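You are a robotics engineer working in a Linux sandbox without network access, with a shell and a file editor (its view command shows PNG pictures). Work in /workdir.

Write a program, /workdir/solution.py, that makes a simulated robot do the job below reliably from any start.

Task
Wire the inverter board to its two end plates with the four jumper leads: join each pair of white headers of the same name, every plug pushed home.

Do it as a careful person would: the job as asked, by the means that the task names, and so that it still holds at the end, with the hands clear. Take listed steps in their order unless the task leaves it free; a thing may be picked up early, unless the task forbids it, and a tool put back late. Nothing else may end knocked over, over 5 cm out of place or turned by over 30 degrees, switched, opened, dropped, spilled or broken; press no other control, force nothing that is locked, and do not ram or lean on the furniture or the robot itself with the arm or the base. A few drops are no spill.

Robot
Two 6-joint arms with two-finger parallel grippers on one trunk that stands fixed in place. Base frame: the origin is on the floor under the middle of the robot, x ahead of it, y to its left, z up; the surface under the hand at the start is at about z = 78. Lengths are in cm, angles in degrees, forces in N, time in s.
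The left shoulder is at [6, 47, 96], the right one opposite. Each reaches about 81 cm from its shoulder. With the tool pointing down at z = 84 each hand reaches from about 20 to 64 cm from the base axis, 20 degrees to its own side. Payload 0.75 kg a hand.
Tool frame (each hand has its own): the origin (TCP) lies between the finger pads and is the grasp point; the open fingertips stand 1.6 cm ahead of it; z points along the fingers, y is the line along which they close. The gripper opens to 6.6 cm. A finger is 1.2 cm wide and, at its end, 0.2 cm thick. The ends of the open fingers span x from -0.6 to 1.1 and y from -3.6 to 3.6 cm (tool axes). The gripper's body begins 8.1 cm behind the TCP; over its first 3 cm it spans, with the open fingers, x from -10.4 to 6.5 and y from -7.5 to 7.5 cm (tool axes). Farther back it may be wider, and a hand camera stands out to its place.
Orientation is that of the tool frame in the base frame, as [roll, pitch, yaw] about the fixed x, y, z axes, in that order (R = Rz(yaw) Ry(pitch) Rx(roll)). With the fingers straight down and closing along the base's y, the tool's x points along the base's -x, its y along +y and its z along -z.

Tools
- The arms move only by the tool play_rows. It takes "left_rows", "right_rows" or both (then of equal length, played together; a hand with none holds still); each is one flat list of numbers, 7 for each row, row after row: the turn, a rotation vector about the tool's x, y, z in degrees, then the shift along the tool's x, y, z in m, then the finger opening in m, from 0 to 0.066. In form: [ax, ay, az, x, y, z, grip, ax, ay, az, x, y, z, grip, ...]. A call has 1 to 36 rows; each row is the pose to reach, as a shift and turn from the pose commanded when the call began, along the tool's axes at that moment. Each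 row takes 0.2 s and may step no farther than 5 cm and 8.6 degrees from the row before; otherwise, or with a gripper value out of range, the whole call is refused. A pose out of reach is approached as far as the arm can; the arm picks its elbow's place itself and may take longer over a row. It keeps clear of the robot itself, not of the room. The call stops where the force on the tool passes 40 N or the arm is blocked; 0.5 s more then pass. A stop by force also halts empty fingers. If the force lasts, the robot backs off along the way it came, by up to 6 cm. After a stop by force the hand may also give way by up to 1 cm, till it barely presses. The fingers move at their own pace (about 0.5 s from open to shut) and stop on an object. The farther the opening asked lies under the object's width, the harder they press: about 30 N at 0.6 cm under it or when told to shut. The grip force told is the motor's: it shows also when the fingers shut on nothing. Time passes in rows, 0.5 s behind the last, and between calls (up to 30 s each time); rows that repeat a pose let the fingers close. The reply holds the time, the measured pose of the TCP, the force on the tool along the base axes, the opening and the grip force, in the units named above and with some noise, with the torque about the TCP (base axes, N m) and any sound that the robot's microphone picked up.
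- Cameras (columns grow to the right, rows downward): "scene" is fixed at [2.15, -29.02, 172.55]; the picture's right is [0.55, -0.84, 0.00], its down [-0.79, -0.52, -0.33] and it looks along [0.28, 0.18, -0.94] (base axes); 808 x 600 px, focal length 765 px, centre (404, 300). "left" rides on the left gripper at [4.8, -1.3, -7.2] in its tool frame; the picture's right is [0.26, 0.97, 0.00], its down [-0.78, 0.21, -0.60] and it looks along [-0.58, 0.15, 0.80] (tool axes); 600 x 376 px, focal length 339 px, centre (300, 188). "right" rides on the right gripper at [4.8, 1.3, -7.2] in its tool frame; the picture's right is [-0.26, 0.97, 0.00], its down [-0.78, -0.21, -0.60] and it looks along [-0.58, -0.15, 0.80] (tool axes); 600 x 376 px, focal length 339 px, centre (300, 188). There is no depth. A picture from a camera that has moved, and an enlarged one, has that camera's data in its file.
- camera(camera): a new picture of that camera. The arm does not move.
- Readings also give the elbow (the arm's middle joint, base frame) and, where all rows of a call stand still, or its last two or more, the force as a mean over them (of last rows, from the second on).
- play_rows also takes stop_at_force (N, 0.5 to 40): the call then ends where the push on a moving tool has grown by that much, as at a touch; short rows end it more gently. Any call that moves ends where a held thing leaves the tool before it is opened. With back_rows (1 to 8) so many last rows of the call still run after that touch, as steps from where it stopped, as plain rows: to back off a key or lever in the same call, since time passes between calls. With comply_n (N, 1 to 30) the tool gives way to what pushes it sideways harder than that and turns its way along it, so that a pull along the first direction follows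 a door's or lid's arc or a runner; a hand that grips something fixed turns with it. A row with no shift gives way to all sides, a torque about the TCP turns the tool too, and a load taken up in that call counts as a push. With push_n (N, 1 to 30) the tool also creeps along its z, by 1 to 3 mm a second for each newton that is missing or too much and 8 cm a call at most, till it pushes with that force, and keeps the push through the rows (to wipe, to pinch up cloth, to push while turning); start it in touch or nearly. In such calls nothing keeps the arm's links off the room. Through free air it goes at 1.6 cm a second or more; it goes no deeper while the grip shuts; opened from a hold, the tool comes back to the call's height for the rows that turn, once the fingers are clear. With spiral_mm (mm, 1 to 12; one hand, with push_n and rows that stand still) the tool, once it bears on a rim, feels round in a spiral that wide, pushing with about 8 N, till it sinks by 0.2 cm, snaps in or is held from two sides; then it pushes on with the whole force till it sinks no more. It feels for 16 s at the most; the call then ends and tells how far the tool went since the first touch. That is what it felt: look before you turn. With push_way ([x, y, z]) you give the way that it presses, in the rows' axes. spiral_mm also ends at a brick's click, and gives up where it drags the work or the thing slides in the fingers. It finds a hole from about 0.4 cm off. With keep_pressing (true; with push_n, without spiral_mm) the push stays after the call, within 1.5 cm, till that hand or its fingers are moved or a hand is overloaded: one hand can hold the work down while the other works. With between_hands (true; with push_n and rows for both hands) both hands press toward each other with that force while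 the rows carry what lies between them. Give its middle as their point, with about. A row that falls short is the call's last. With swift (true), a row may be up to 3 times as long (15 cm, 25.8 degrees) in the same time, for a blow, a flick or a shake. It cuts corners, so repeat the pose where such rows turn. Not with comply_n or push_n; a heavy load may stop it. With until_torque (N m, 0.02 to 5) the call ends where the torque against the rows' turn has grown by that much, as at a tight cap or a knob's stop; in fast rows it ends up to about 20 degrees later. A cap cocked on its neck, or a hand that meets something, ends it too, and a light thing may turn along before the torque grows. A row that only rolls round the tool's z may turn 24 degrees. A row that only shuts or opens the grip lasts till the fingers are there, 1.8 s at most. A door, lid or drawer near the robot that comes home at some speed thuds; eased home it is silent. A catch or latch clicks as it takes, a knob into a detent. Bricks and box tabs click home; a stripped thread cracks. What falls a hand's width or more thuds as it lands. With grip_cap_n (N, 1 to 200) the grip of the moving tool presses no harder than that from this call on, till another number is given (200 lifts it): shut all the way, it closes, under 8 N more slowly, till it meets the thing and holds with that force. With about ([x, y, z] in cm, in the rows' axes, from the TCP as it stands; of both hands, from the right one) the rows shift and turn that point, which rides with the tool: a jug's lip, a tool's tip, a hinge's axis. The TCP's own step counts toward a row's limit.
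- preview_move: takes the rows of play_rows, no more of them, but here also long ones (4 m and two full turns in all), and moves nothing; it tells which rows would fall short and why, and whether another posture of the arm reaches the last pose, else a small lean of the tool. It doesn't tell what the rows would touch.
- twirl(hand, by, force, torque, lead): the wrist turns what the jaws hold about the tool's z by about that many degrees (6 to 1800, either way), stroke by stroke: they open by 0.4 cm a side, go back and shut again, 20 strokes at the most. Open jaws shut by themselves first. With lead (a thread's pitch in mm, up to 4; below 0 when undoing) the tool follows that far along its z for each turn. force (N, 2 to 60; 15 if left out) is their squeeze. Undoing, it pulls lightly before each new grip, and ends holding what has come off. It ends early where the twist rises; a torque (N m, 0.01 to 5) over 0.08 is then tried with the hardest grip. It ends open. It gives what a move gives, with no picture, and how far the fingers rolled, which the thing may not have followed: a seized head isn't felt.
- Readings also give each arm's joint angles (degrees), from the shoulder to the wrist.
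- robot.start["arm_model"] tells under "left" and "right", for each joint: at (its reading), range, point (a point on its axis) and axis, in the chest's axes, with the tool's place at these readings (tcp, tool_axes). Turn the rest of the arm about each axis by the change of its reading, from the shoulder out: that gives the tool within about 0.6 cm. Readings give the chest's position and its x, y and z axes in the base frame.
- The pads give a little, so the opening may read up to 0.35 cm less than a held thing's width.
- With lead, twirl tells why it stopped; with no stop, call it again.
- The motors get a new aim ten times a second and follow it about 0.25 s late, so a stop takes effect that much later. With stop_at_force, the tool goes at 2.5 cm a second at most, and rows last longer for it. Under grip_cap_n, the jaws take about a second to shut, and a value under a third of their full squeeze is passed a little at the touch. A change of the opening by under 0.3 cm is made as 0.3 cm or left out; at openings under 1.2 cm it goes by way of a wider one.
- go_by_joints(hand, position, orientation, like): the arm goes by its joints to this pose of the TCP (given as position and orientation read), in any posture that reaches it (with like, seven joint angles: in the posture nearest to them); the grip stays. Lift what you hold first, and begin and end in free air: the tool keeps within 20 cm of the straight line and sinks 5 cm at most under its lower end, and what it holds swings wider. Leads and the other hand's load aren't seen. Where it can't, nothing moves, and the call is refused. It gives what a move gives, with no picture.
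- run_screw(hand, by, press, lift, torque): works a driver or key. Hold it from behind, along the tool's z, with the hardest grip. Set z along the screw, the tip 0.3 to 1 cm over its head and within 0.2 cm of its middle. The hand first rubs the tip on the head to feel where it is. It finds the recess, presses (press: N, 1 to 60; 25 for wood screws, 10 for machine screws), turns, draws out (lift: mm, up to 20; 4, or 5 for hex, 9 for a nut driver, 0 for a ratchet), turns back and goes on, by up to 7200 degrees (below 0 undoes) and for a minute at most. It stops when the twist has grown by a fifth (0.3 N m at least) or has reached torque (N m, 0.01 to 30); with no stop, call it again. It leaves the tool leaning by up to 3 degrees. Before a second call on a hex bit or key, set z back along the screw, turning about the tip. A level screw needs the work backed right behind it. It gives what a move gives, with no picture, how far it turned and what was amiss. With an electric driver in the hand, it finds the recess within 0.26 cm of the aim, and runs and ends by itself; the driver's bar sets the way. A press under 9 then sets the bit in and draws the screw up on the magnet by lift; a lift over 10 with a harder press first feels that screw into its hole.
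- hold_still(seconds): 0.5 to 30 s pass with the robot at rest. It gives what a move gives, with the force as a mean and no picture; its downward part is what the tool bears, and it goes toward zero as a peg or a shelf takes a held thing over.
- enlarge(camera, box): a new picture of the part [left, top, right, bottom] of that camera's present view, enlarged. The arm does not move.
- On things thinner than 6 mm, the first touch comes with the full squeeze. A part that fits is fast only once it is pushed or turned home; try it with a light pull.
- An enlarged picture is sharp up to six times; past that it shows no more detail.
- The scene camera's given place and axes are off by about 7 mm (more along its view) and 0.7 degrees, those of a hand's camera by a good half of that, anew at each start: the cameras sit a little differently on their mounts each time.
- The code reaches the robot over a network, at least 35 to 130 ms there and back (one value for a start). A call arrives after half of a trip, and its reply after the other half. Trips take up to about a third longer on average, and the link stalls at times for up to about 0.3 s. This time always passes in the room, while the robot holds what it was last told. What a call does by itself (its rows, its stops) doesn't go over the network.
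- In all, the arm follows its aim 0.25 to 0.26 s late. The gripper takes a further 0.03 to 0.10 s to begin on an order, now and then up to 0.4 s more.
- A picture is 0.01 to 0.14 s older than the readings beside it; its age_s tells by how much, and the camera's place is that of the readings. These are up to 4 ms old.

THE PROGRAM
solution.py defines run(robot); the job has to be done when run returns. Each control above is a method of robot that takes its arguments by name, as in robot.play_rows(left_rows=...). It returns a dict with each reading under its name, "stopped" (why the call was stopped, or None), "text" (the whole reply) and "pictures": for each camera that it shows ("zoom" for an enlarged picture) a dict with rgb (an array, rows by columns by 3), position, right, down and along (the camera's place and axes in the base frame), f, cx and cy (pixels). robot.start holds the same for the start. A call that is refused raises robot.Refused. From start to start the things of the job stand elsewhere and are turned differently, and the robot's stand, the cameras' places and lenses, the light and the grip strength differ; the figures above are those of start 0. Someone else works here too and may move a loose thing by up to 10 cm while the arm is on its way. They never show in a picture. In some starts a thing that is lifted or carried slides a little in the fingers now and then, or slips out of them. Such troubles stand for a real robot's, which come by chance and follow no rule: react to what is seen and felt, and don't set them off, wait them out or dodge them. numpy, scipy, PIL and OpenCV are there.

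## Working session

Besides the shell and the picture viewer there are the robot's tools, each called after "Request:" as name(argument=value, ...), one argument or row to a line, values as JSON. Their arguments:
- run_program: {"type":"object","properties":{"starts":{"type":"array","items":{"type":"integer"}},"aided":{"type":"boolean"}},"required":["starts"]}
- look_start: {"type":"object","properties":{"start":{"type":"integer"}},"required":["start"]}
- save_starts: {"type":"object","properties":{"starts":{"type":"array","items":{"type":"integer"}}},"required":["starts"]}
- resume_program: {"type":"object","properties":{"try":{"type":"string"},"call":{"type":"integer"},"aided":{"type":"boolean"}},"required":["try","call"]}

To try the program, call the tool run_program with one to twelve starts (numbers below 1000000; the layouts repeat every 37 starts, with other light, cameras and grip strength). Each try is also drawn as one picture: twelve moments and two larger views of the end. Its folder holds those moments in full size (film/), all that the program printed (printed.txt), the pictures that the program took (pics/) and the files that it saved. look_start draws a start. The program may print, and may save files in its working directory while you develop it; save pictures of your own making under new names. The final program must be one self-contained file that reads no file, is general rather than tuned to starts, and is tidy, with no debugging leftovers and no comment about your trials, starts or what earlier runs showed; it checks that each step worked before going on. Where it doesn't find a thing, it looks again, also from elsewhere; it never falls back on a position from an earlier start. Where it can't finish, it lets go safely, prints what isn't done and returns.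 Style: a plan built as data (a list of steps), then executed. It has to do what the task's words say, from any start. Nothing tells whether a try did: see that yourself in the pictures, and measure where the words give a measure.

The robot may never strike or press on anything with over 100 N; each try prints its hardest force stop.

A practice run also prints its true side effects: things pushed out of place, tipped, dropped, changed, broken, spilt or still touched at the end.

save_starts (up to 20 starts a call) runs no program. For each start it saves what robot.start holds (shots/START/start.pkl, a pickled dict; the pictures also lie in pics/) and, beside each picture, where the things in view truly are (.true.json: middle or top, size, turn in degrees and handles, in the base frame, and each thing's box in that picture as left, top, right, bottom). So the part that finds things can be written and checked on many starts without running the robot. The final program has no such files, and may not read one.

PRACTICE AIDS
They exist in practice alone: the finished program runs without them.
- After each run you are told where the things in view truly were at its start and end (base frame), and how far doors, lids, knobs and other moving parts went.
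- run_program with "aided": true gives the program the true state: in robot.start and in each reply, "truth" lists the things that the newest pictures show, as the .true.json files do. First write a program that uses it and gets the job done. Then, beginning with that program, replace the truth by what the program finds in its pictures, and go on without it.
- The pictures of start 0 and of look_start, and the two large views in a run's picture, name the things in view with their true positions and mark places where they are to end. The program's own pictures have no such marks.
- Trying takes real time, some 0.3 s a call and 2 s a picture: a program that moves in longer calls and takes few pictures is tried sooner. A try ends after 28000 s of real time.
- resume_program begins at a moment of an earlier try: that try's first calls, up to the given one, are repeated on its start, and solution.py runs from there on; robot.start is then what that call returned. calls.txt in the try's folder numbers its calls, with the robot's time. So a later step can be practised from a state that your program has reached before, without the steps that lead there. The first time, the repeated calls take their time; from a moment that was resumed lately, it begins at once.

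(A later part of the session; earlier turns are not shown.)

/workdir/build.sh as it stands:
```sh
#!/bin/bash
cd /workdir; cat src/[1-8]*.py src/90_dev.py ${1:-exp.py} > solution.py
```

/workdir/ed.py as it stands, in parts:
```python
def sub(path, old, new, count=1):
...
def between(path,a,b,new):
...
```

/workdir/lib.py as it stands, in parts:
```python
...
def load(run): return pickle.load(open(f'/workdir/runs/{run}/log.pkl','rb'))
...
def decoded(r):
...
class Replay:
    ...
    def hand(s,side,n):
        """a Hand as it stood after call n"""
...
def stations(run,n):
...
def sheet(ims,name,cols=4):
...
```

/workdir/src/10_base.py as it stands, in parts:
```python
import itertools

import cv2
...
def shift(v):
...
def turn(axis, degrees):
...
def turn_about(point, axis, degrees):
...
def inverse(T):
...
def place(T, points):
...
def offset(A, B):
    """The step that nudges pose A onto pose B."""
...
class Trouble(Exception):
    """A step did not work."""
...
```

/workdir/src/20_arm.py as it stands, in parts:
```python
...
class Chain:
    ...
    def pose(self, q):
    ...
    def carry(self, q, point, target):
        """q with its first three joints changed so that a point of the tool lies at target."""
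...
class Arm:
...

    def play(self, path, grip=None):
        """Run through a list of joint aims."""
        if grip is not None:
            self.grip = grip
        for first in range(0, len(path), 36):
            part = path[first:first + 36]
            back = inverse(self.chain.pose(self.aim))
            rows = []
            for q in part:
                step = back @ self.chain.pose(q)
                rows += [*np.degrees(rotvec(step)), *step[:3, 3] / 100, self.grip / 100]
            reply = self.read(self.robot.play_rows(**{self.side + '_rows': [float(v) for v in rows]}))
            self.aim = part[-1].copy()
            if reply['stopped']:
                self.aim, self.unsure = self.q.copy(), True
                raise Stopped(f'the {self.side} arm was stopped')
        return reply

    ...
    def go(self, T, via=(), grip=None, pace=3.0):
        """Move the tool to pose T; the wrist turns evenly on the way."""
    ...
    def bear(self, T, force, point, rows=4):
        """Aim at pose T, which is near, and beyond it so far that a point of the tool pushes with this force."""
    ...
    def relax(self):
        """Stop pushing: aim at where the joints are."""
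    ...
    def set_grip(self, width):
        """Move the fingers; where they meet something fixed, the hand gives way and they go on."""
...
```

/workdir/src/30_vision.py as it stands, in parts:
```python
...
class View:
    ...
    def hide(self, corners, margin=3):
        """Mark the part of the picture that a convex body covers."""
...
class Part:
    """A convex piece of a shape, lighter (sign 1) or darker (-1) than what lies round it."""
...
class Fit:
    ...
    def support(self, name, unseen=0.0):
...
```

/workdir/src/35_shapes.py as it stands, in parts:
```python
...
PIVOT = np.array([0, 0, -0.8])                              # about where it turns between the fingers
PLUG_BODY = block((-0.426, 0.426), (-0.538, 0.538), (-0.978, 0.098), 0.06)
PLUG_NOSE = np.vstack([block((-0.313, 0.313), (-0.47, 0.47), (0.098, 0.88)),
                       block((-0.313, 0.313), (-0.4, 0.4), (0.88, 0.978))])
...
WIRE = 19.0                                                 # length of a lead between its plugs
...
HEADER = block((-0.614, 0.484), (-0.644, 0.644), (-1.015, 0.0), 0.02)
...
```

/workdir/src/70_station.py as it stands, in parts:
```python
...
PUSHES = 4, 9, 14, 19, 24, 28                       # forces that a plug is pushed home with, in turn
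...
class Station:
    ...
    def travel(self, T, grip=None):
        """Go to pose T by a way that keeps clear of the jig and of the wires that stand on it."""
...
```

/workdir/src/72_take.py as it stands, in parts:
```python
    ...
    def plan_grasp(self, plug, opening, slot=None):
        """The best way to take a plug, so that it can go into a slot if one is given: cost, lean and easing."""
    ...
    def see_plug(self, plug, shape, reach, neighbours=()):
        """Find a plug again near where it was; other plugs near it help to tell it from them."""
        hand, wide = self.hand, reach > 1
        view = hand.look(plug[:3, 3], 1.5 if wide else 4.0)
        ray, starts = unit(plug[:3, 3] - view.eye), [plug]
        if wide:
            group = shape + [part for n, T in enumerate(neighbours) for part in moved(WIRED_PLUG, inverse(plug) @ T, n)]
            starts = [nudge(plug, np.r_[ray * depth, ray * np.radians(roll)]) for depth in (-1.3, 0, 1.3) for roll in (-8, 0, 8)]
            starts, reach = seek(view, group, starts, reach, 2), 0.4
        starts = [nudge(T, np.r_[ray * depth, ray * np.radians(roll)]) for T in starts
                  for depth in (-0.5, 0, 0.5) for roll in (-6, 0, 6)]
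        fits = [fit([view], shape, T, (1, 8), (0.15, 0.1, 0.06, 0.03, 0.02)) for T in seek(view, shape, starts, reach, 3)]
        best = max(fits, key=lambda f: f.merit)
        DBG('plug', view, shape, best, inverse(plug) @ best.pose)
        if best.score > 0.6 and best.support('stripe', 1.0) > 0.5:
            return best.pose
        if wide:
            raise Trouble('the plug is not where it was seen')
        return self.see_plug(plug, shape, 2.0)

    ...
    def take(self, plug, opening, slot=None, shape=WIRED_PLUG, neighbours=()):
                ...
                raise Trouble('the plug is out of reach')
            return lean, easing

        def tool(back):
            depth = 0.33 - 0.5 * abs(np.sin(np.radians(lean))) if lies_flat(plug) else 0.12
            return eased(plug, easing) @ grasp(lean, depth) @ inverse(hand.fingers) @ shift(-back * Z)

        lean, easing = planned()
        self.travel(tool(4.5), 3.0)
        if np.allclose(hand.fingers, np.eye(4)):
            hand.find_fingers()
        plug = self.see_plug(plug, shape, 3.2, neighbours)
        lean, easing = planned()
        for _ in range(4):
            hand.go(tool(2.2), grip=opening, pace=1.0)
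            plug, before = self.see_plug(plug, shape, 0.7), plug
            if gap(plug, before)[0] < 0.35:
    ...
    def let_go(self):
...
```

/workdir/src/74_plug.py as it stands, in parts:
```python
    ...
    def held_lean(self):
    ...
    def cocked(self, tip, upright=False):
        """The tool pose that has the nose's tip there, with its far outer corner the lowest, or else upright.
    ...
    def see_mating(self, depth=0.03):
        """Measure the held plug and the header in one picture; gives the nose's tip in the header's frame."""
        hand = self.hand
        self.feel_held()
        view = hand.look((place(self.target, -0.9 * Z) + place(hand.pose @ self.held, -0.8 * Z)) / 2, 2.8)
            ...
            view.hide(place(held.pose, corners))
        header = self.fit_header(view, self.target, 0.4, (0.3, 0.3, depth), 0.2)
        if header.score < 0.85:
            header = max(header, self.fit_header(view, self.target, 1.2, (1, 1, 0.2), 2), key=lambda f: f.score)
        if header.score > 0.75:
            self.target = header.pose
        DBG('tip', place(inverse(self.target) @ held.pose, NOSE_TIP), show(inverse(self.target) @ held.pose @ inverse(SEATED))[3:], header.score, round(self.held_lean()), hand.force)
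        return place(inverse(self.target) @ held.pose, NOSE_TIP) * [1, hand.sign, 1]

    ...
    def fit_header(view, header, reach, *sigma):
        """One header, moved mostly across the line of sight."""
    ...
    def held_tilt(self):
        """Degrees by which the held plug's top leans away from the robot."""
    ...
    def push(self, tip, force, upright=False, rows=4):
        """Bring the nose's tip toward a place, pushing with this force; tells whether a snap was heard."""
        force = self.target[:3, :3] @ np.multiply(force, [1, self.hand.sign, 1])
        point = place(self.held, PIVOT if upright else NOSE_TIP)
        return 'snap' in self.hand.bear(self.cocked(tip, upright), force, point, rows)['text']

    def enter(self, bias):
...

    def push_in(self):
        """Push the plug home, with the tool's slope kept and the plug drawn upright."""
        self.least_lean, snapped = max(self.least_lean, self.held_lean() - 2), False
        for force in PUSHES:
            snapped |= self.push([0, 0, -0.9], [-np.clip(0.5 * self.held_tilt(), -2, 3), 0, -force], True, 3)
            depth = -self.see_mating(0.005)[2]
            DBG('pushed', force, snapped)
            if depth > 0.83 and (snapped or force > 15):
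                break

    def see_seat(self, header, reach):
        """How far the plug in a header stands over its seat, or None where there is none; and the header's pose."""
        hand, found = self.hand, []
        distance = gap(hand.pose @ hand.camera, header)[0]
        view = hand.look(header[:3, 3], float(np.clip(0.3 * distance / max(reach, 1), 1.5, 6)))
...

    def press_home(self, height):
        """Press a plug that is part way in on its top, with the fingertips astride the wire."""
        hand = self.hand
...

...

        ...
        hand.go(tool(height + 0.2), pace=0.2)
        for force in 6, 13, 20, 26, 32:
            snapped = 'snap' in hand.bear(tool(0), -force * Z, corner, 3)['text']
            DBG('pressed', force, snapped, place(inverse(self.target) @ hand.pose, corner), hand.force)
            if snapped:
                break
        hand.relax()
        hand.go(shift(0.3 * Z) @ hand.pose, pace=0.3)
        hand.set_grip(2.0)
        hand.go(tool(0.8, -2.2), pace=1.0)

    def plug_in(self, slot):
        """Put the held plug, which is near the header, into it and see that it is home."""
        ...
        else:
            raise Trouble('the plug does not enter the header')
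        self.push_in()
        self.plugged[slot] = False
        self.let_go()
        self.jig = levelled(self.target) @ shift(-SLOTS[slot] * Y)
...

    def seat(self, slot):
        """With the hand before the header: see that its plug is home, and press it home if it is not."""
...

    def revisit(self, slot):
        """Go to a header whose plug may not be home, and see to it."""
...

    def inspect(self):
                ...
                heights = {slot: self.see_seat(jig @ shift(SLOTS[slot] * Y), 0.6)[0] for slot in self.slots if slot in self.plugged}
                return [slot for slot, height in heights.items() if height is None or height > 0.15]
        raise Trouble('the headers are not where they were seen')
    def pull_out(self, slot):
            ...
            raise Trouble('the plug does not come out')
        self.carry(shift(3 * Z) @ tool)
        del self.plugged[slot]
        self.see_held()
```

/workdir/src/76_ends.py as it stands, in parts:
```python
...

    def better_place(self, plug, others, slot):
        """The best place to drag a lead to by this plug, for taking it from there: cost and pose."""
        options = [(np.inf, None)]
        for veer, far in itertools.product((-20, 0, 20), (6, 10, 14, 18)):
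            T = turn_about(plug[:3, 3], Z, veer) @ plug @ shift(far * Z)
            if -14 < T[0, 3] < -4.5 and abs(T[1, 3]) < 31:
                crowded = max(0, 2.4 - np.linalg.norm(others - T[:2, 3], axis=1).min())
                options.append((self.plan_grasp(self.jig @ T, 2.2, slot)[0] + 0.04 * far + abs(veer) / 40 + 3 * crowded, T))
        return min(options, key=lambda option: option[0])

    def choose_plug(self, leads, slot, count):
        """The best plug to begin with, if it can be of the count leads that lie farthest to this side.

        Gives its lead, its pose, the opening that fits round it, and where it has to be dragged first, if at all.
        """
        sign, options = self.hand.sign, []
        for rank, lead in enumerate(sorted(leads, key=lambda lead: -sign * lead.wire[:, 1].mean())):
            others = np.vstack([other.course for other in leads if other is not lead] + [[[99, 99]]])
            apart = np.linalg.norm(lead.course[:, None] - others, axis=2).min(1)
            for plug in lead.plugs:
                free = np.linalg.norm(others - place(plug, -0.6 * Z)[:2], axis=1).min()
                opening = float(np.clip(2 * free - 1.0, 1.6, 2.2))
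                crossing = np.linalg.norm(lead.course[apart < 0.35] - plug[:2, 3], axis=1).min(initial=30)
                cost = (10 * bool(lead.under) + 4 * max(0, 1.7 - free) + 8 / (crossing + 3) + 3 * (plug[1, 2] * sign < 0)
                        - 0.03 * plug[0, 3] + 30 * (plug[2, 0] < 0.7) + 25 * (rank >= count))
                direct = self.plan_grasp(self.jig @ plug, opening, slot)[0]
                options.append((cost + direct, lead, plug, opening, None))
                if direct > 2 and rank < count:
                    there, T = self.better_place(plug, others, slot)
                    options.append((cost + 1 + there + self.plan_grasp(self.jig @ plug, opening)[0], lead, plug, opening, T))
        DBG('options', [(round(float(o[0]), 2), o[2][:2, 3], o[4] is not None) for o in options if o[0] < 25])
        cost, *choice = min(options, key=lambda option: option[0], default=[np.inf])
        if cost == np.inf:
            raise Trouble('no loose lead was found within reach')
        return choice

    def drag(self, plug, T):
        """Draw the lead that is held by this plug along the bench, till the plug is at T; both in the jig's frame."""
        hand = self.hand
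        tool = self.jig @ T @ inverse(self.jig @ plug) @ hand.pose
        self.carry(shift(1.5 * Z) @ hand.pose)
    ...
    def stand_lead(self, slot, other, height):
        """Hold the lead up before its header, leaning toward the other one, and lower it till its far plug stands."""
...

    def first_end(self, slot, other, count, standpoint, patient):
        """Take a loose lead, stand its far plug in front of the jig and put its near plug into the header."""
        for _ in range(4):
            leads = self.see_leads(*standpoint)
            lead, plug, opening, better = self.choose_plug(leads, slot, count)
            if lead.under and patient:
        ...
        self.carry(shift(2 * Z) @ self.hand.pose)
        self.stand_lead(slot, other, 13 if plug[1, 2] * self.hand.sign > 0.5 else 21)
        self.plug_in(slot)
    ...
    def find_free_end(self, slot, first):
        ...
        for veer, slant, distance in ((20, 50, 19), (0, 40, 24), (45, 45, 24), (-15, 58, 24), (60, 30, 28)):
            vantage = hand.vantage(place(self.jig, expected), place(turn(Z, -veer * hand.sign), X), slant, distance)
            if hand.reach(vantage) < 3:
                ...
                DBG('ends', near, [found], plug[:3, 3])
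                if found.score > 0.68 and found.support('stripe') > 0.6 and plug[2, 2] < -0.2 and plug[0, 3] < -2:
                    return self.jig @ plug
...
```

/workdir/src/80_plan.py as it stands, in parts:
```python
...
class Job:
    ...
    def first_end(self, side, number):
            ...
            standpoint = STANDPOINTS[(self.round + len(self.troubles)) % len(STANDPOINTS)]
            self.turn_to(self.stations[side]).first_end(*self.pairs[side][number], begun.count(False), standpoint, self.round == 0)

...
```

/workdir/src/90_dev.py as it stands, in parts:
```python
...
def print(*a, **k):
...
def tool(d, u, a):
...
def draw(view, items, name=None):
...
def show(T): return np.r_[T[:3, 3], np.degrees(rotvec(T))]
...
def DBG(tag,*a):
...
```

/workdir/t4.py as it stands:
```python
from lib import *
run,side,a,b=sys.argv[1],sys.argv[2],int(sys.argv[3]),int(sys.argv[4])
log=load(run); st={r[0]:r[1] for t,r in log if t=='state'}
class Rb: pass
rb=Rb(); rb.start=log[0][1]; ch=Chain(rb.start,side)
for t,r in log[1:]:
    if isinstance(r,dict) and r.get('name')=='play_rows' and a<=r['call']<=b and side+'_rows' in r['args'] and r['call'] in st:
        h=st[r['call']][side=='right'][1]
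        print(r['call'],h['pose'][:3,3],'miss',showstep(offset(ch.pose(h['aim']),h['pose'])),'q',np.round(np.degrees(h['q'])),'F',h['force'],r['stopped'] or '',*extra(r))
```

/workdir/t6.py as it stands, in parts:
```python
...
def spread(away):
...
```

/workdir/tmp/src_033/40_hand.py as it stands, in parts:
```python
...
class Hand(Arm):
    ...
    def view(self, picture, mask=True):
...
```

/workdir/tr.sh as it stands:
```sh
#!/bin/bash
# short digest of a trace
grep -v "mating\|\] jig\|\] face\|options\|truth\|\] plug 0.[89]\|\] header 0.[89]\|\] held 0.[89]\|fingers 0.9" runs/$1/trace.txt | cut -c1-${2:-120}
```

View /workdir/tmp/m.jpg

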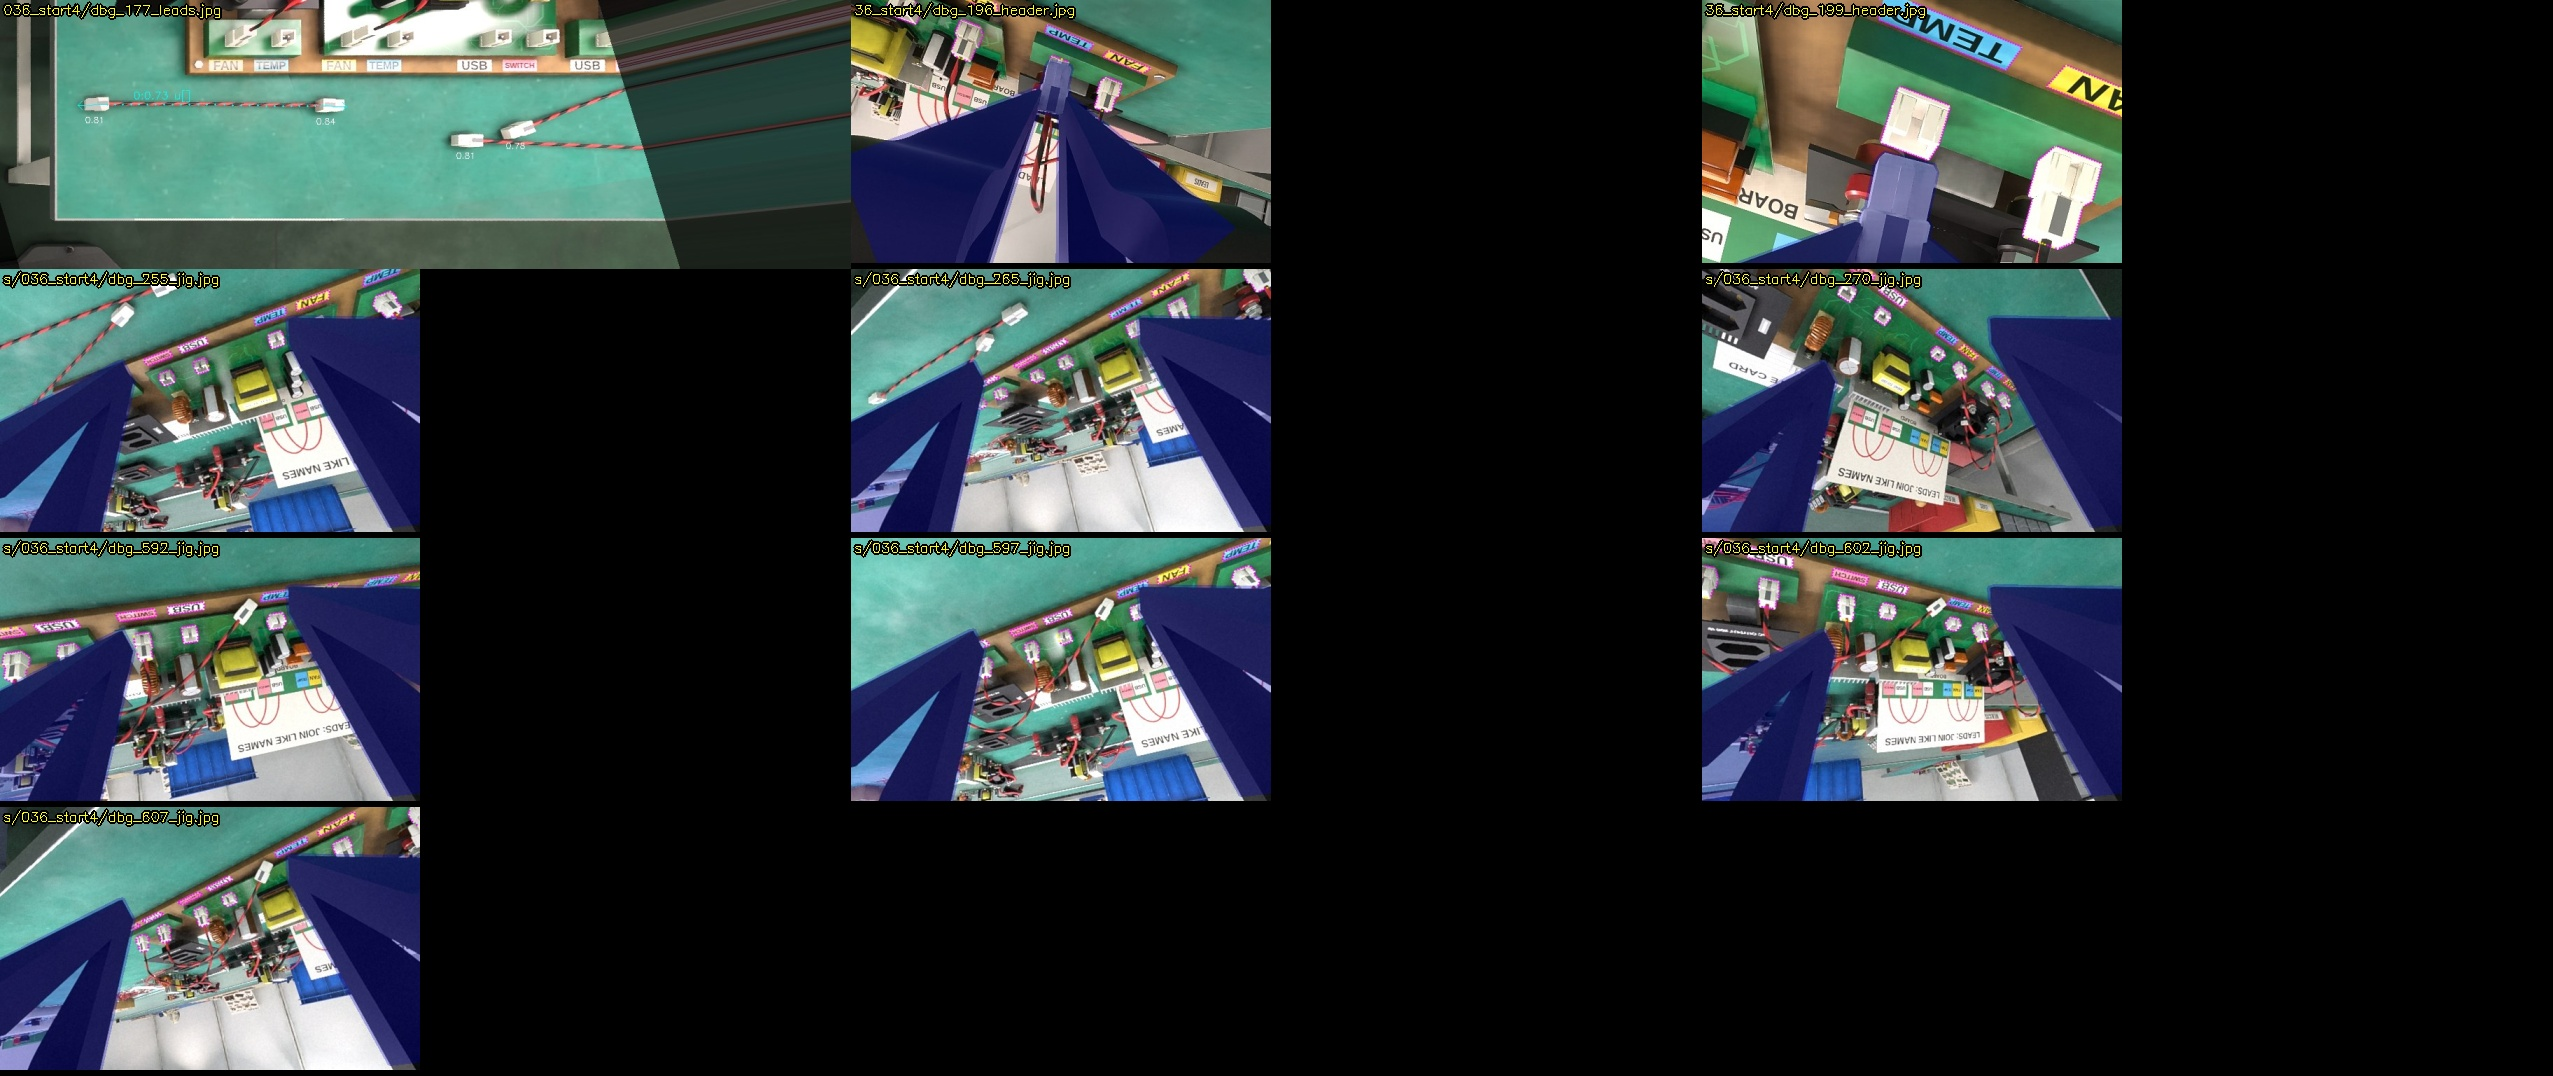

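```bash
cd /workdir && python t4.py 036_start4 right 648 654 | cut -c1-190; cat > t12.py <<'E'
from lib import *
run=sys.argv[1]; ims=[]
for n in map(int,sys.argv[2:]):
    R,S=stations(run,n); c=R.calls[n-1]; s=S[c['args']['camera']=='right']
    v=s.hand.view(decoded(c)['pictures']['zoom'])
    for corners in PLUG_BODY,PLUG_NOSE: v.hide(place(v.tool@s.held,corners))
    f=s.fit_header(v,s.target,0.4,(0.3,0.3,0.03),0.2)
    print(n,round(f.score,2),f.count,show(inverse(s.target)@f.pose),f.spread[:3])
    ims.append(draw(v,[([Part('header',HEADER)],f.pose)]))
sheet(ims,'tmp/m.jpg',3)
E
python t12.py 036_start4 479 481 487 495 509 527
```

```text
648 [ 53.91 -30.98  83.59] miss [-1.36 -0.29 -3.94 -1.43  4.97  0.18] q [  26.   25.  116. -105.   21.  118.] F [  4.4   4.4 -24.1]  stops so far: 1, the hardest at 40 N
649 [ 55.07 -30.64  86.71] miss [-0.38 -0.09 -1.3  -0.58  1.61 -0.26] q [  26.   23.  115. -105.   21.  118.] F [ 1.1 -0.3 -8.2]  heard: pop stops so far: 1, the hardest at 40 N
650 [ 54.02 -30.75  85.66] miss [ 0.33  0.28 -0.68 -0.06  0.41  0.14] q [ 26.  23. 115. -95.  19. 108.] F [10.3  5.4 -8.5]  stops so far: 1, the hardest at 40 N
652 [ 53.83 -30.44  96.72] miss [-0.33  0.47 -1.78 -0.84  1.89  0.83] q [ 26.  10. 108. -46.  27.  55.] F [ 2.1  1.1 -9.5]  stops so far: 1, the hardest at 40 N
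653 [ 46.43 -30.74 103.2 ] miss [ 0.  0. -0. -0. -0. -0.] q [ 40.  -4. 119. -69.  47.  66.] F [0.1 0.4 0. ] stopped in row 14 (right hand): the held thing left the tool; the commanded pose i
654 [ 43.99 -53.74 103.69] miss [-0.08  0.15 -0.04  0.32 -0.09 -0.23] q [ -8.   5.  88.  -4.  87. -97.] F [-11.9   2.4  -6. ]  stops so far: 1, the hardest at 40 N
479 0.81 99 [-0.01  0.    0.01  0.06 -0.    0.05] [0.02 0.   0.02]
481 0.75 101 [ 0.   -0.   -0.    0.02 -0.   -0.  ] [0.02 0.   0.02]
487 0.64 107 [ 0.02 -0.01  0.01 -0.05 -0.   -0.04] [0.02 0.   0.02]
495 0.58 102 [ 0.06 -0.01  0.08 -0.01 -0.   -0.06] [0.02 0.   0.02]
509 0.56 94 [ 0.1  -0.04  0.16 -0.01 -0.   -0.08] [0.02 0.   0.02]
527 0.95 108 [ 0.01 -0.   -0.01 -0.01 -0.02 -0.09] [0.02 0.   0.01]
```

View /workdir/tmp/m.jpg

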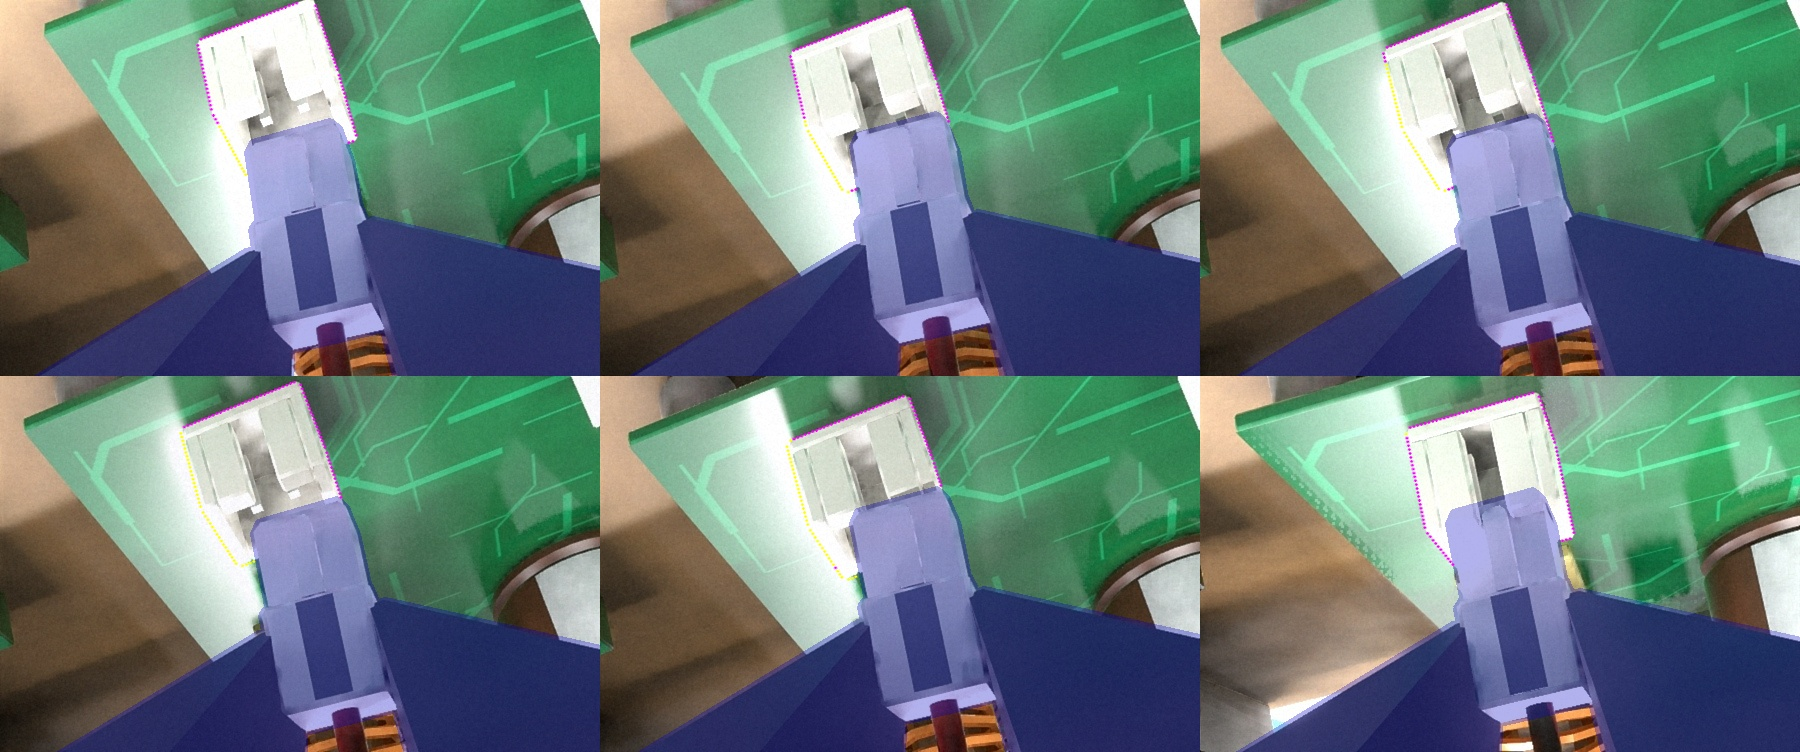

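```bash
cd /workdir && cat ed.py && cp -r src tmp/src_036 && python - <<'E'
from ed import *
sub('74_plug',"""        header = self.fit_header(view, self.target, 0.4, (0.3, 0.3, depth), 0.2)
        if header.score < 0.85:
            header = max(header, self.fit_header(view, self.target, 1.2, (1, 1, 0.2), 2), key=lambda f: f.score)
        if header.score > 0.75:
            self.target = header.pose
""","""        header = self.fit_header(view, self.target, 0.4, (0.3, 0.3, depth), 0.2)
        if header.score < 0.85:
            wider = self.fit_header(view, self.target, 1.2, (1, 1, 0.2), 2)
            header = wider if wider.score > max(0.75, header.score + 0.05) else header
        if header.score > 0.5:
            self.target = header.pose
""")
sub('74_plug','''        """Push the plug home, with the tool's slope kept and the plug drawn upright."""''','''        """Push the plug in, with the tool's slope kept and the plug drawn upright; tells whether it went home."""''')
sub('74_plug',"""-np.clip(0.5 * self.held_tilt(), -2, 3), 0, -force]""","""-np.clip(0.5 * self.held_tilt(), -0.3, 3), 0, -force]""")
sub('74_plug',"""            if depth > 0.83 and (snapped or force > 15):
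                break
""","""            if depth > 0.83 and (snapped or force > 15):
                break
        return snapped and depth > 0.7
""")
sub('74_plug',"""        for force in 6, 13, 20, 26, 32:
            snapped = 'snap' in hand.bear(tool(0), -force * Z, corner, 3)['text']
            DBG('pressed', force, snapped, place(inverse(self.target) @ hand.pose, corner), hand.force)
            if snapped:
                break
        hand.relax()
        hand.go(shift(0.3 * Z) @ hand.pose, pace=0.3)
        hand.set_grip(2.0)
        hand.go(tool(0.8, -2.2), pace=1.0)
""","""        with contextlib.suppress(Stopped):
            for force in PUSHES:
                hand.bear(tool(0), -force * Z, corner, 3)
                DBG('pressed', force, hand.heard('snap'), place(inverse(self.target) @ hand.pose, corner), hand.force)
                if hand.heard('snap'):
                    break
        snapped = hand.heard('snap')
        hand.relax()
        hand.go(shift(0.3 * Z) @ hand.pose, pace=0.3)
        hand.set_grip(2.0)
        hand.go(tool(0.8, -2.2), pace=1.0)
        return snapped
""")
sub('74_plug','''        """Press a plug that is part way in on its top, with the fingertips astride the wire."""''','''        """Press a plug that is part way in on its top, with the fingertips astride the wire; tells whether it snapped."""''')
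sub('74_plug',"""        '''""" if 0 else '''        """Bring the nose's tip toward a place, pushing with this force; tells whether a snap was heard."""''','''        """Bring the nose's tip toward a place, pushing with this force."""''')
sub('74_plug',"""        return 'snap' in self.hand.bear(self.cocked(tip, upright), force, point, rows)['text']
""","""        self.hand.bear(self.cocked(tip, upright), force, point, rows)
""")
sub('74_plug',"""            snapped |= self.push([0, 0, -0.9], [-np.clip(0.5 * self.held_tilt(), -0.3, 3), 0, -force], True, 3)
""","""            with contextlib.suppress(Stopped):
                self.push([0, 0, -0.9], [-np.clip(0.5 * self.held_tilt(), -0.3, 3), 0, -force], True, 3)
            snapped |= self.hand.heard('snap')
""")
sub('74_plug',"""        self.push_in()
        self.plugged[slot] = False
""","""        self.plugged[slot] = self.push_in()
""")
between('74_plug',"    def seat(self, slot):","    def revisit(",'''    def is_home(self, slot, height):
        """Whether a plug that is seen so high over its seat is home; less is asked of one that has snapped in."""
        return height is not None and height < (0.35 if self.plugged[slot] else 0.15)

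    def seat(self, slot):
        """With the hand before the header: see that its plug is home, and press it home if it is not."""
        hand, presses, misses = self.hand, 0, 0
        while True:
            height, self.target = self.see_seat(self.target, 0.6 + misses)
            if self.is_home(slot, height) or presses == 2:
                break
            if misses < (2 if height is None else 1):
                misses += 1
                hand.go(shift(Z) @ hand.pose @ shift(-1.5 * Z), pace=1.0)
            elif height is None:
                break
            else:
                presses += 1
                self.plugged[slot] = self.press_home(height)
        hand.go(hand.pose @ shift(-2.5 * Z), pace=1.5)
        if height is None and not self.plugged[slot]:
            del self.plugged[slot]
            raise Trouble('the plug has not stayed in the header')
        self.plugged[slot] = height is None or self.is_home(slot, height)

''')
sub('74_plug',"""                return [slot for slot, height in heights.items() if height is None or height > 0.15]""","""                return [slot for slot, height in heights.items() if not self.is_home(slot, height)]""")
sub('74_plug',"""        for force in PUSHES:
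            hand.bear(shift(0.6 * Z) @ tool, force * Z, place(self.held, PIVOT), 3)
            DBG('pulled', force, offset(tool, hand.pose)[:3], hand.width)
            if hand.pose[2, 3] - tool[2, 3] > 0.7:
                break
        else:
            self.let_go()
            raise Trouble('the plug does not come out')
""","""        with contextlib.suppress(Stopped):
            for force in *PUSHES, 32:
                hand.bear(shift(0.6 * Z) @ tool, force * Z, place(self.held, PIVOT), 3)
                DBG('pulled', force, offset(tool, hand.pose)[:3], hand.width)
                if hand.heard('pop') or hand.pose[2, 3] - tool[2, 3] > 1.5:
                    break
        if hand.width < 0.55 or not hand.heard('pop') and hand.pose[2, 3] - tool[2, 3] < 1.5:
            self.let_go()
            raise Trouble('the plug does not come out')
""")
sub('10_base',"import itertools\n","import contextlib\nimport itertools\n")
sub('20_arm',"""    def play(self, path, grip=None):""","""    def heard(self, sound):
        \"\"\"Whether the last move made this sound.\"\"\"
        return any(line.startswith('heard') and sound in line for line in self.reply['text'].splitlines())

    def play(self, path, grip=None):""")
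# looks at plugs
sub('72_take',"if best.score > 0.6 and best.support('stripe', 1.0) > 0.5:","if best.score > 0.6 and (best.support('stripe', 1.0) > 0.5 or min(best.support('body'), best.support('nose')) > 0.8):")
sub('72_take',"self.travel(tool(4.5), 3.0)","self.travel(tool(4.5) @ shift(1.2 * X), 3.0)")
sub('76_ends',"""plug[2, 2] < -0.2 and plug[0, 3] < -2:""","""plug[2, 2] < -0.2 and plug[0, 3] < -0.8:""")
sub('76_ends',"place(turn(Z, -veer * hand.sign), X), slant, distance)","place(turn(Z, veer * toward), X), slant, distance)")
between('76_ends',"    def better_place(","    def drag(",'''    def better_place(self, plug, others, slot):
        """The best place to drag a lead to by this plug, for taking it from there: cost and pose."""
        options = [(np.inf, None)]
        for veer, far in itertools.product((-24, -12, 0, 12, 24), (2, 6, 10, 14, 18)):
            T = turn_about(place(plug, -WIRE * Z), Z, veer) @ plug @ shift(far * Z)
            if -13.5 < T[0, 3] < -4.5 and abs(T[1, 3]) < 30:
                crowded = max(0, 2.4 - np.linalg.norm(others - T[:2, 3], axis=1).min())
                options.append((self.plan_grasp(self.jig @ T, 2.2, slot)[0] + 0.04 * far + abs(veer) / 40 + 3 * crowded, T))
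        return min(options, key=lambda option: option[0])

    def choose_plug(self, leads, pair, count):
        """The best plug to begin with, if it can be of the count leads that lie farthest to this side.

        Gives its lead, its pose, the opening that fits round it, its slot, and where it has to be dragged first,
        if at all. A lead's outer plug goes to the end plate, its inner one to the board.
        """
        sign, options = self.hand.sign, []
        for rank, lead in enumerate(sorted(leads, key=lambda lead: -sign * lead.wire[:, 1].mean())):
            others = np.vstack([other.course for other in leads if other is not lead] + [[[99, 99]]])
            apart = np.linalg.norm(lead.course[:, None] - others, axis=2).min(1)
            for plug in lead.plugs:
                inner = int(plug[1, 2] * sign < 0)
                free = np.linalg.norm(others - place(plug, -0.6 * Z)[:2], axis=1).min()
                opening = float(np.clip(2 * free - 1.0, 1.6, 2.2))
                crossing = np.linalg.norm(lead.course[apart < 0.35] - plug[:2, 3], axis=1).min(initial=30)
                cost = (10 * bool(lead.under) + 4 * max(0, 1.7 - free) + 8 / (crossing + 3) + 4 * inner
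                        - 0.03 * plug[0, 3] + 30 * (plug[2, 0] < 0.7) + 25 * (rank >= count))
                direct = self.plan_grasp(self.jig @ plug, opening, pair[inner])[0]
                options.append((cost + direct, lead, plug, opening, pair[inner], None))
                if direct > 2 and rank < count:
                    there, T = self.better_place(plug, others, pair[inner])
                    cost += 1 + there + self.plan_grasp(self.jig @ plug, opening)[0]
                    options.append((cost, lead, plug, opening, pair[inner], T))
        DBG('options', [(round(float(o[0]), 2), o[2][:2, 3], o[5] is not None) for o in options if o[0] < 25])
        cost, *choice = min(options, key=lambda option: option[0], default=[np.inf])
        if cost == np.inf:
            raise Trouble('no loose lead was found within reach')
        return choice

''')
sub('76_ends',"    def first_end(self, slot, other, count, standpoint, patient):","    def first_end(self, pair, count, standpoint, patient):")
sub('76_ends','put its near plug into the header."""','put its near plug into a header of the pair."""')
sub('76_ends',"lead, plug, opening, better = self.choose_plug(leads, slot, count)","lead, plug, opening, slot, better = self.choose_plug(leads, pair, count)")
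sub('76_ends',"self.stand_lead(slot, other, 13 if plug[1, 2] * self.hand.sign > 0.5 else 21)","self.stand_lead(slot, sum(pair) - slot, 13)")
sub('80_plan',".first_end(*self.pairs[side][number], begun",".first_end(self.pairs[side][number], begun")
E
./build.sh && python -c "import solution"; grep -a "heard" -h <(python t4.py 036_start4 right 440 460) | cut -c100-260; ./tr.sh 036_start5 | grep -a -B3 -A3 TROUBLE; python - <<'E'
import pickle
log=pickle.load(open('/workdir/runs/036_start4/log.pkl','rb'))
for t,r in log:
    if isinstance(r,dict) and r.get('call') in (452,653): print(repr(r['text'][-420:]))
E
```

```text
def sub(path, old, new, count=1):
    path='/workdir/src/'+path
    s=open(path).read()
    assert s.count(old)>=1, (path, old)
    open(path,'w').write(s.replace(old,new,count))
def between(path,a,b,new):
    path='/workdir/src/'+path
    s=open(path).read(); i=s.index(a); j=s.index(b,i) if b else len(s)
    open(path,'w').write(s[:i]+new+s[j:])
30.  147.] F [-1.9  0.4 28.9]  heard: snap stops so far: 1, the hardest at 40 N
[121] seat 0.93 [-0.14  0.12 -0.07 -0.27 -0.01 -0.03] 0.0 [0.93 0.77 0.68 0.66] [ 66.1  139.12 137.17]
[129] leads 0 []
first_end ('left', 1): no loose lead was found within reach
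[129] TROUBLE no loose lead was found within reach
[136] leads 7 [(array([-14.,   6.]), 2, 0.75, 0), (array([-8., -1.]), 2, 0.74, 0), (array([ -9., -22.]), 2, 0.35, 0)]
[136] grasp 0.48 33 0
[138] grasp 0.4 33 0
'2.80 times; it has an f, cx and cy of its own'
"_joint angles: [40.0, -3.8, 0.0, 118.5, -68.6, 46.7, 65.9]\nright_elbow: [9.02, -44.4, 126.29]\nright joints allow a turn about the tool's z of: [110.0, -240.0]\nchest position: [-0.01, -0.01, 96.01]\nchest axes: [[1.0, 0.0, 0.0], [0.0, 1.0, 0.0], [0.0, 0.0, 1.0]]\nheard: thud, thud\nstops so far: 1, the hardest at 40 N\nstopped in row 14 (right hand): the held thing left the tool; the commanded pose is now the measured one"Traceback (most recent call last):
  File "<stdin>", line 2, in <module>
  File "/workdir/ed.py", line 3, in sub
    s=open(path).read()
      ~~~~^^^^^^
FileNotFoundError: [Errno 2] No such file or directory: '/workdir/src/74_plug'
```

```bash
cd /workdir && sed -i "s|path='/workdir/src/'+path|path='/workdir/src/'+path+('' if path.endswith('.py') else '.py')|" ed.py; ls -t /tmp/bash_jobs.$UID/ | head -3; ls /tmp/bash_jobs.$UID/$(ls -t /tmp/bash_jobs.$UID/ | sed -n 2p)
```

```text
7d9c2853d769
7d9c2853d769
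```

```bash
cd /workdir && cat > tmp/e.py <<'E'
import sys; sys.path.insert(0,'/workdir')
from ed import *
sub('74_plug',"""            header = max(header, self.fit_header(view, self.target, 1.2, (1, 1, 0.2), 2), key=lambda f: f.score)
        if header.score > 0.75:
""","""            wider = self.fit_header(view, self.target, 1.2, (1, 1, 0.2), 2)
            header = wider if wider.score > max(0.75, header.score + 0.05) else header
        if header.score > 0.5:
""")
between('74_plug',"    def push_in(self):","    def see_seat(",'''    def push_in(self):
        """Push the plug in, with the tool's slope kept and the plug drawn upright; tells whether it snapped home."""
        self.least_lean, snapped = max(self.least_lean, self.held_lean() - 2), False
        for force in PUSHES:
            with contextlib.suppress(Stopped):
                self.push([0, 0, -0.9], [-np.clip(0.5 * self.held_tilt(), -0.3, 3), 0, -force], True, 3)
            snapped |= self.hand.heard('snap')
            depth = -self.see_mating(0.005)[2]
            DBG('pushed', force, snapped)
            if depth > 0.83 and (snapped or force > 15):
                break
        return snapped and depth > 0.7

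''')
between('74_plug',"        for force in 6, 13, 20, 26, 32:","    def plug_in(","""        with contextlib.suppress(Stopped):
            for force in PUSHES:
                hand.bear(tool(0), -force * Z, corner, 3)
                DBG('pressed', force, hand.heard('snap'), place(inverse(self.target) @ hand.pose, corner), hand.force)
                if hand.heard('snap'):
                    break
        snapped = hand.heard('snap')
        hand.relax()
        hand.go(shift(0.3 * Z) @ hand.pose, pace=0.3)
        hand.set_grip(2.0)
        hand.go(tool(0.8, -2.2), pace=1.0)
        return snapped

""")
sub('74_plug','with the fingertips astride the wire."""','with the fingertips astride the wire; tells whether it snapped."""')
sub('74_plug','pushing with this force; tells whether a snap was heard."""','pushing with this force."""')
sub('74_plug',"return 'snap' in self.hand.bear(self.cocked(tip, upright), force, point, rows)['text']","self.hand.bear(self.cocked(tip, upright), force, point, rows)")
sub('74_plug',"""        self.push_in()
        self.plugged[slot] = False
""","""        self.plugged[slot] = self.push_in()
""")
between('74_plug',"    def seat(self, slot):","    def revisit(",'''    def is_home(self, slot, height):
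        """Whether a plug that is seen so high over its seat is home; less is asked of one that has snapped in."""
        return height is not None and height < (0.35 if self.plugged[slot] else 0.15)

    def seat(self, slot):
        """With the hand before the header: see that its plug is home, and press it home if it is not."""
        hand, presses, misses = self.hand, 0, 0
        while True:
            height, self.target = self.see_seat(self.target, 0.6 + misses)
            if self.is_home(slot, height) or presses == 2:
                break
            if misses < (2 if height is None else 1):
                misses += 1
                hand.go(shift(Z) @ hand.pose @ shift(-1.5 * Z), pace=1.0)
            elif height is None:
                break
            else:
                presses += 1
                self.plugged[slot] = self.press_home(height)
        hand.go(hand.pose @ shift(-2.5 * Z), pace=1.5)
        if height is None and not self.plugged[slot]:
            del self.plugged[slot]
            raise Trouble('the plug has not stayed in the header')
        self.plugged[slot] = height is None or self.is_home(slot, height)

''')
sub('74_plug',"if height is None or height > 0.15]","if not self.is_home(slot, height)]")
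between('74_plug',"        for force in PUSHES:\n            hand.bear(shift(0.6","        self.carry(shift(3 * Z) @ tool)","""        with contextlib.suppress(Stopped):
            for force in *PUSHES, 32:
                hand.bear(shift(0.6 * Z) @ tool, force * Z, place(self.held, PIVOT), 3)
                DBG('pulled', force, offset(tool, hand.pose)[:3], hand.width)
                if hand.heard('pop') or hand.pose[2, 3] - tool[2, 3] > 1.5:
                    break
        if not hand.heard('pop') and (hand.width < 0.55 or hand.pose[2, 3] - tool[2, 3] < 1.5):
            self.let_go()
            raise Trouble('the plug does not come out')
        del self.plugged[slot]
""")
sub('74_plug',"""        self.carry(shift(3 * Z) @ tool)
        del self.plugged[slot]
""","""        self.carry(shift(3 * Z) @ tool)
""")
sub('10_base',"import itertools\n","import contextlib\nimport itertools\n")
sub('20_arm',"""    def play(self, path, grip=None):""",'''    def heard(self, sound):
        """Whether the last move made this sound."""
        return any(line.startswith('heard') and sound in line for line in self.reply['text'].splitlines())

    def play(self, path, grip=None):''')
sub('72_take',"if best.score > 0.6 and best.support('stripe', 1.0) > 0.5:","if best.score > 0.6 and (best.support('stripe', 1.0) > 0.5 or min(best.support('body'), best.support('nose')) > 0.8):")
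sub('72_take',"self.travel(tool(4.5), 3.0)","self.travel(tool(4.5) @ shift(1.2 * X), 3.0)")
sub('76_ends',"""plug[2, 2] < -0.2 and plug[0, 3] < -2:""","""plug[2, 2] < -0.2 and plug[0, 3] < -0.8:""")
sub('76_ends',"place(turn(Z, -veer * hand.sign), X), slant, distance)","place(turn(Z, veer * toward), X), slant, distance)")
sub('76_ends',"""        for veer, far in itertools.product((-20, 0, 20), (6, 10, 14, 18)):
            T = turn_about(plug[:3, 3], Z, veer) @ plug @ shift(far * Z)
            if -14 < T[0, 3] < -4.5 and abs(T[1, 3]) < 31:""","""        for veer, far in itertools.product((-24, -12, 0, 12, 24), (2, 6, 10, 14, 18)):
            T = turn_about(place(plug, -WIRE * Z), Z, veer) @ plug @ shift(far * Z)
            if -13.5 < T[0, 3] < -4.5 and abs(T[1, 3]) < 30:""")
sub('76_ends',"def choose_plug(self, leads, slot, count):","def choose_plug(self, leads, pair, count):")
sub('76_ends',"the opening that fits round it, and where it has to be dragged first, if at all.","the opening that fits round it, its slot, and where it has to be dragged first,\n        if at all. A lead's outer plug goes to the end plate, its inner one to the board.")
between('76_ends',"                free = np.linalg.norm(others","        cost, *choice","""                inner = int(plug[1, 2] * sign < 0)
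                free = np.linalg.norm(others - place(plug, -0.6 * Z)[:2], axis=1).min()
                opening = float(np.clip(2 * free - 1.0, 1.6, 2.2))
                crossing = np.linalg.norm(lead.course[apart < 0.35] - plug[:2, 3], axis=1).min(initial=30)
                cost = (10 * bool(lead.under) + 4 * max(0, 1.7 - free) + 8 / (crossing + 3) + 4 * inner
                        - 0.03 * plug[0, 3] + 30 * (plug[2, 0] < 0.7) + 25 * (rank >= count))
                direct = self.plan_grasp(self.jig @ plug, opening, pair[inner])[0]
                options.append((cost + direct, lead, plug, opening, pair[inner], None))
                if direct > 2 and rank < count:
                    there, T = self.better_place(plug, others, pair[inner])
                    cost += 1 + there + self.plan_grasp(self.jig @ plug, opening)[0]
                    options.append((cost, lead, plug, opening, pair[inner], T))
        DBG('options', [(round(float(o[0]), 2), o[2][:2, 3], o[5] is not None) for o in options if o[0] < 25])
""")
sub('76_ends',"    def first_end(self, slot, other, count, standpoint, patient):","    def first_end(self, pair, count, standpoint, patient):")
sub('76_ends','put its near plug into the header."""','put its near plug into a header of the pair."""')
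sub('76_ends',"lead, plug, opening, better = self.choose_plug(leads, slot, count)","lead, plug, opening, slot, better = self.choose_plug(leads, pair, count)")
sub('76_ends',"self.stand_lead(slot, other, 13 if plug[1, 2] * self.hand.sign > 0.5 else 21)","self.stand_lead(slot, sum(pair) - slot, 13)")
sub('80_plan',".first_end(*self.pairs[side][number], begun",".first_end(self.pairs[side][number], begun")
E
python tmp/e.py && ./build.sh && python -c "import solution"; python mont.py tmp/m.jpg 1 0.8 runs/036_start5/dbg_129_leads.jpg runs/036_start5/dbg_136_leads.jpg runs/036_start4/dbg_651_held.jpg; grep -a "^\[129\]" runs/036_start5/trace.txt | cut -c1-200
```

```text
[129] jig 0.75 [55.93  2.35 82.08 -3.02  1.76  5.56]
[129] leads 0 []
[129] options []
[129] TROUBLE no loose lead was found within reach
```

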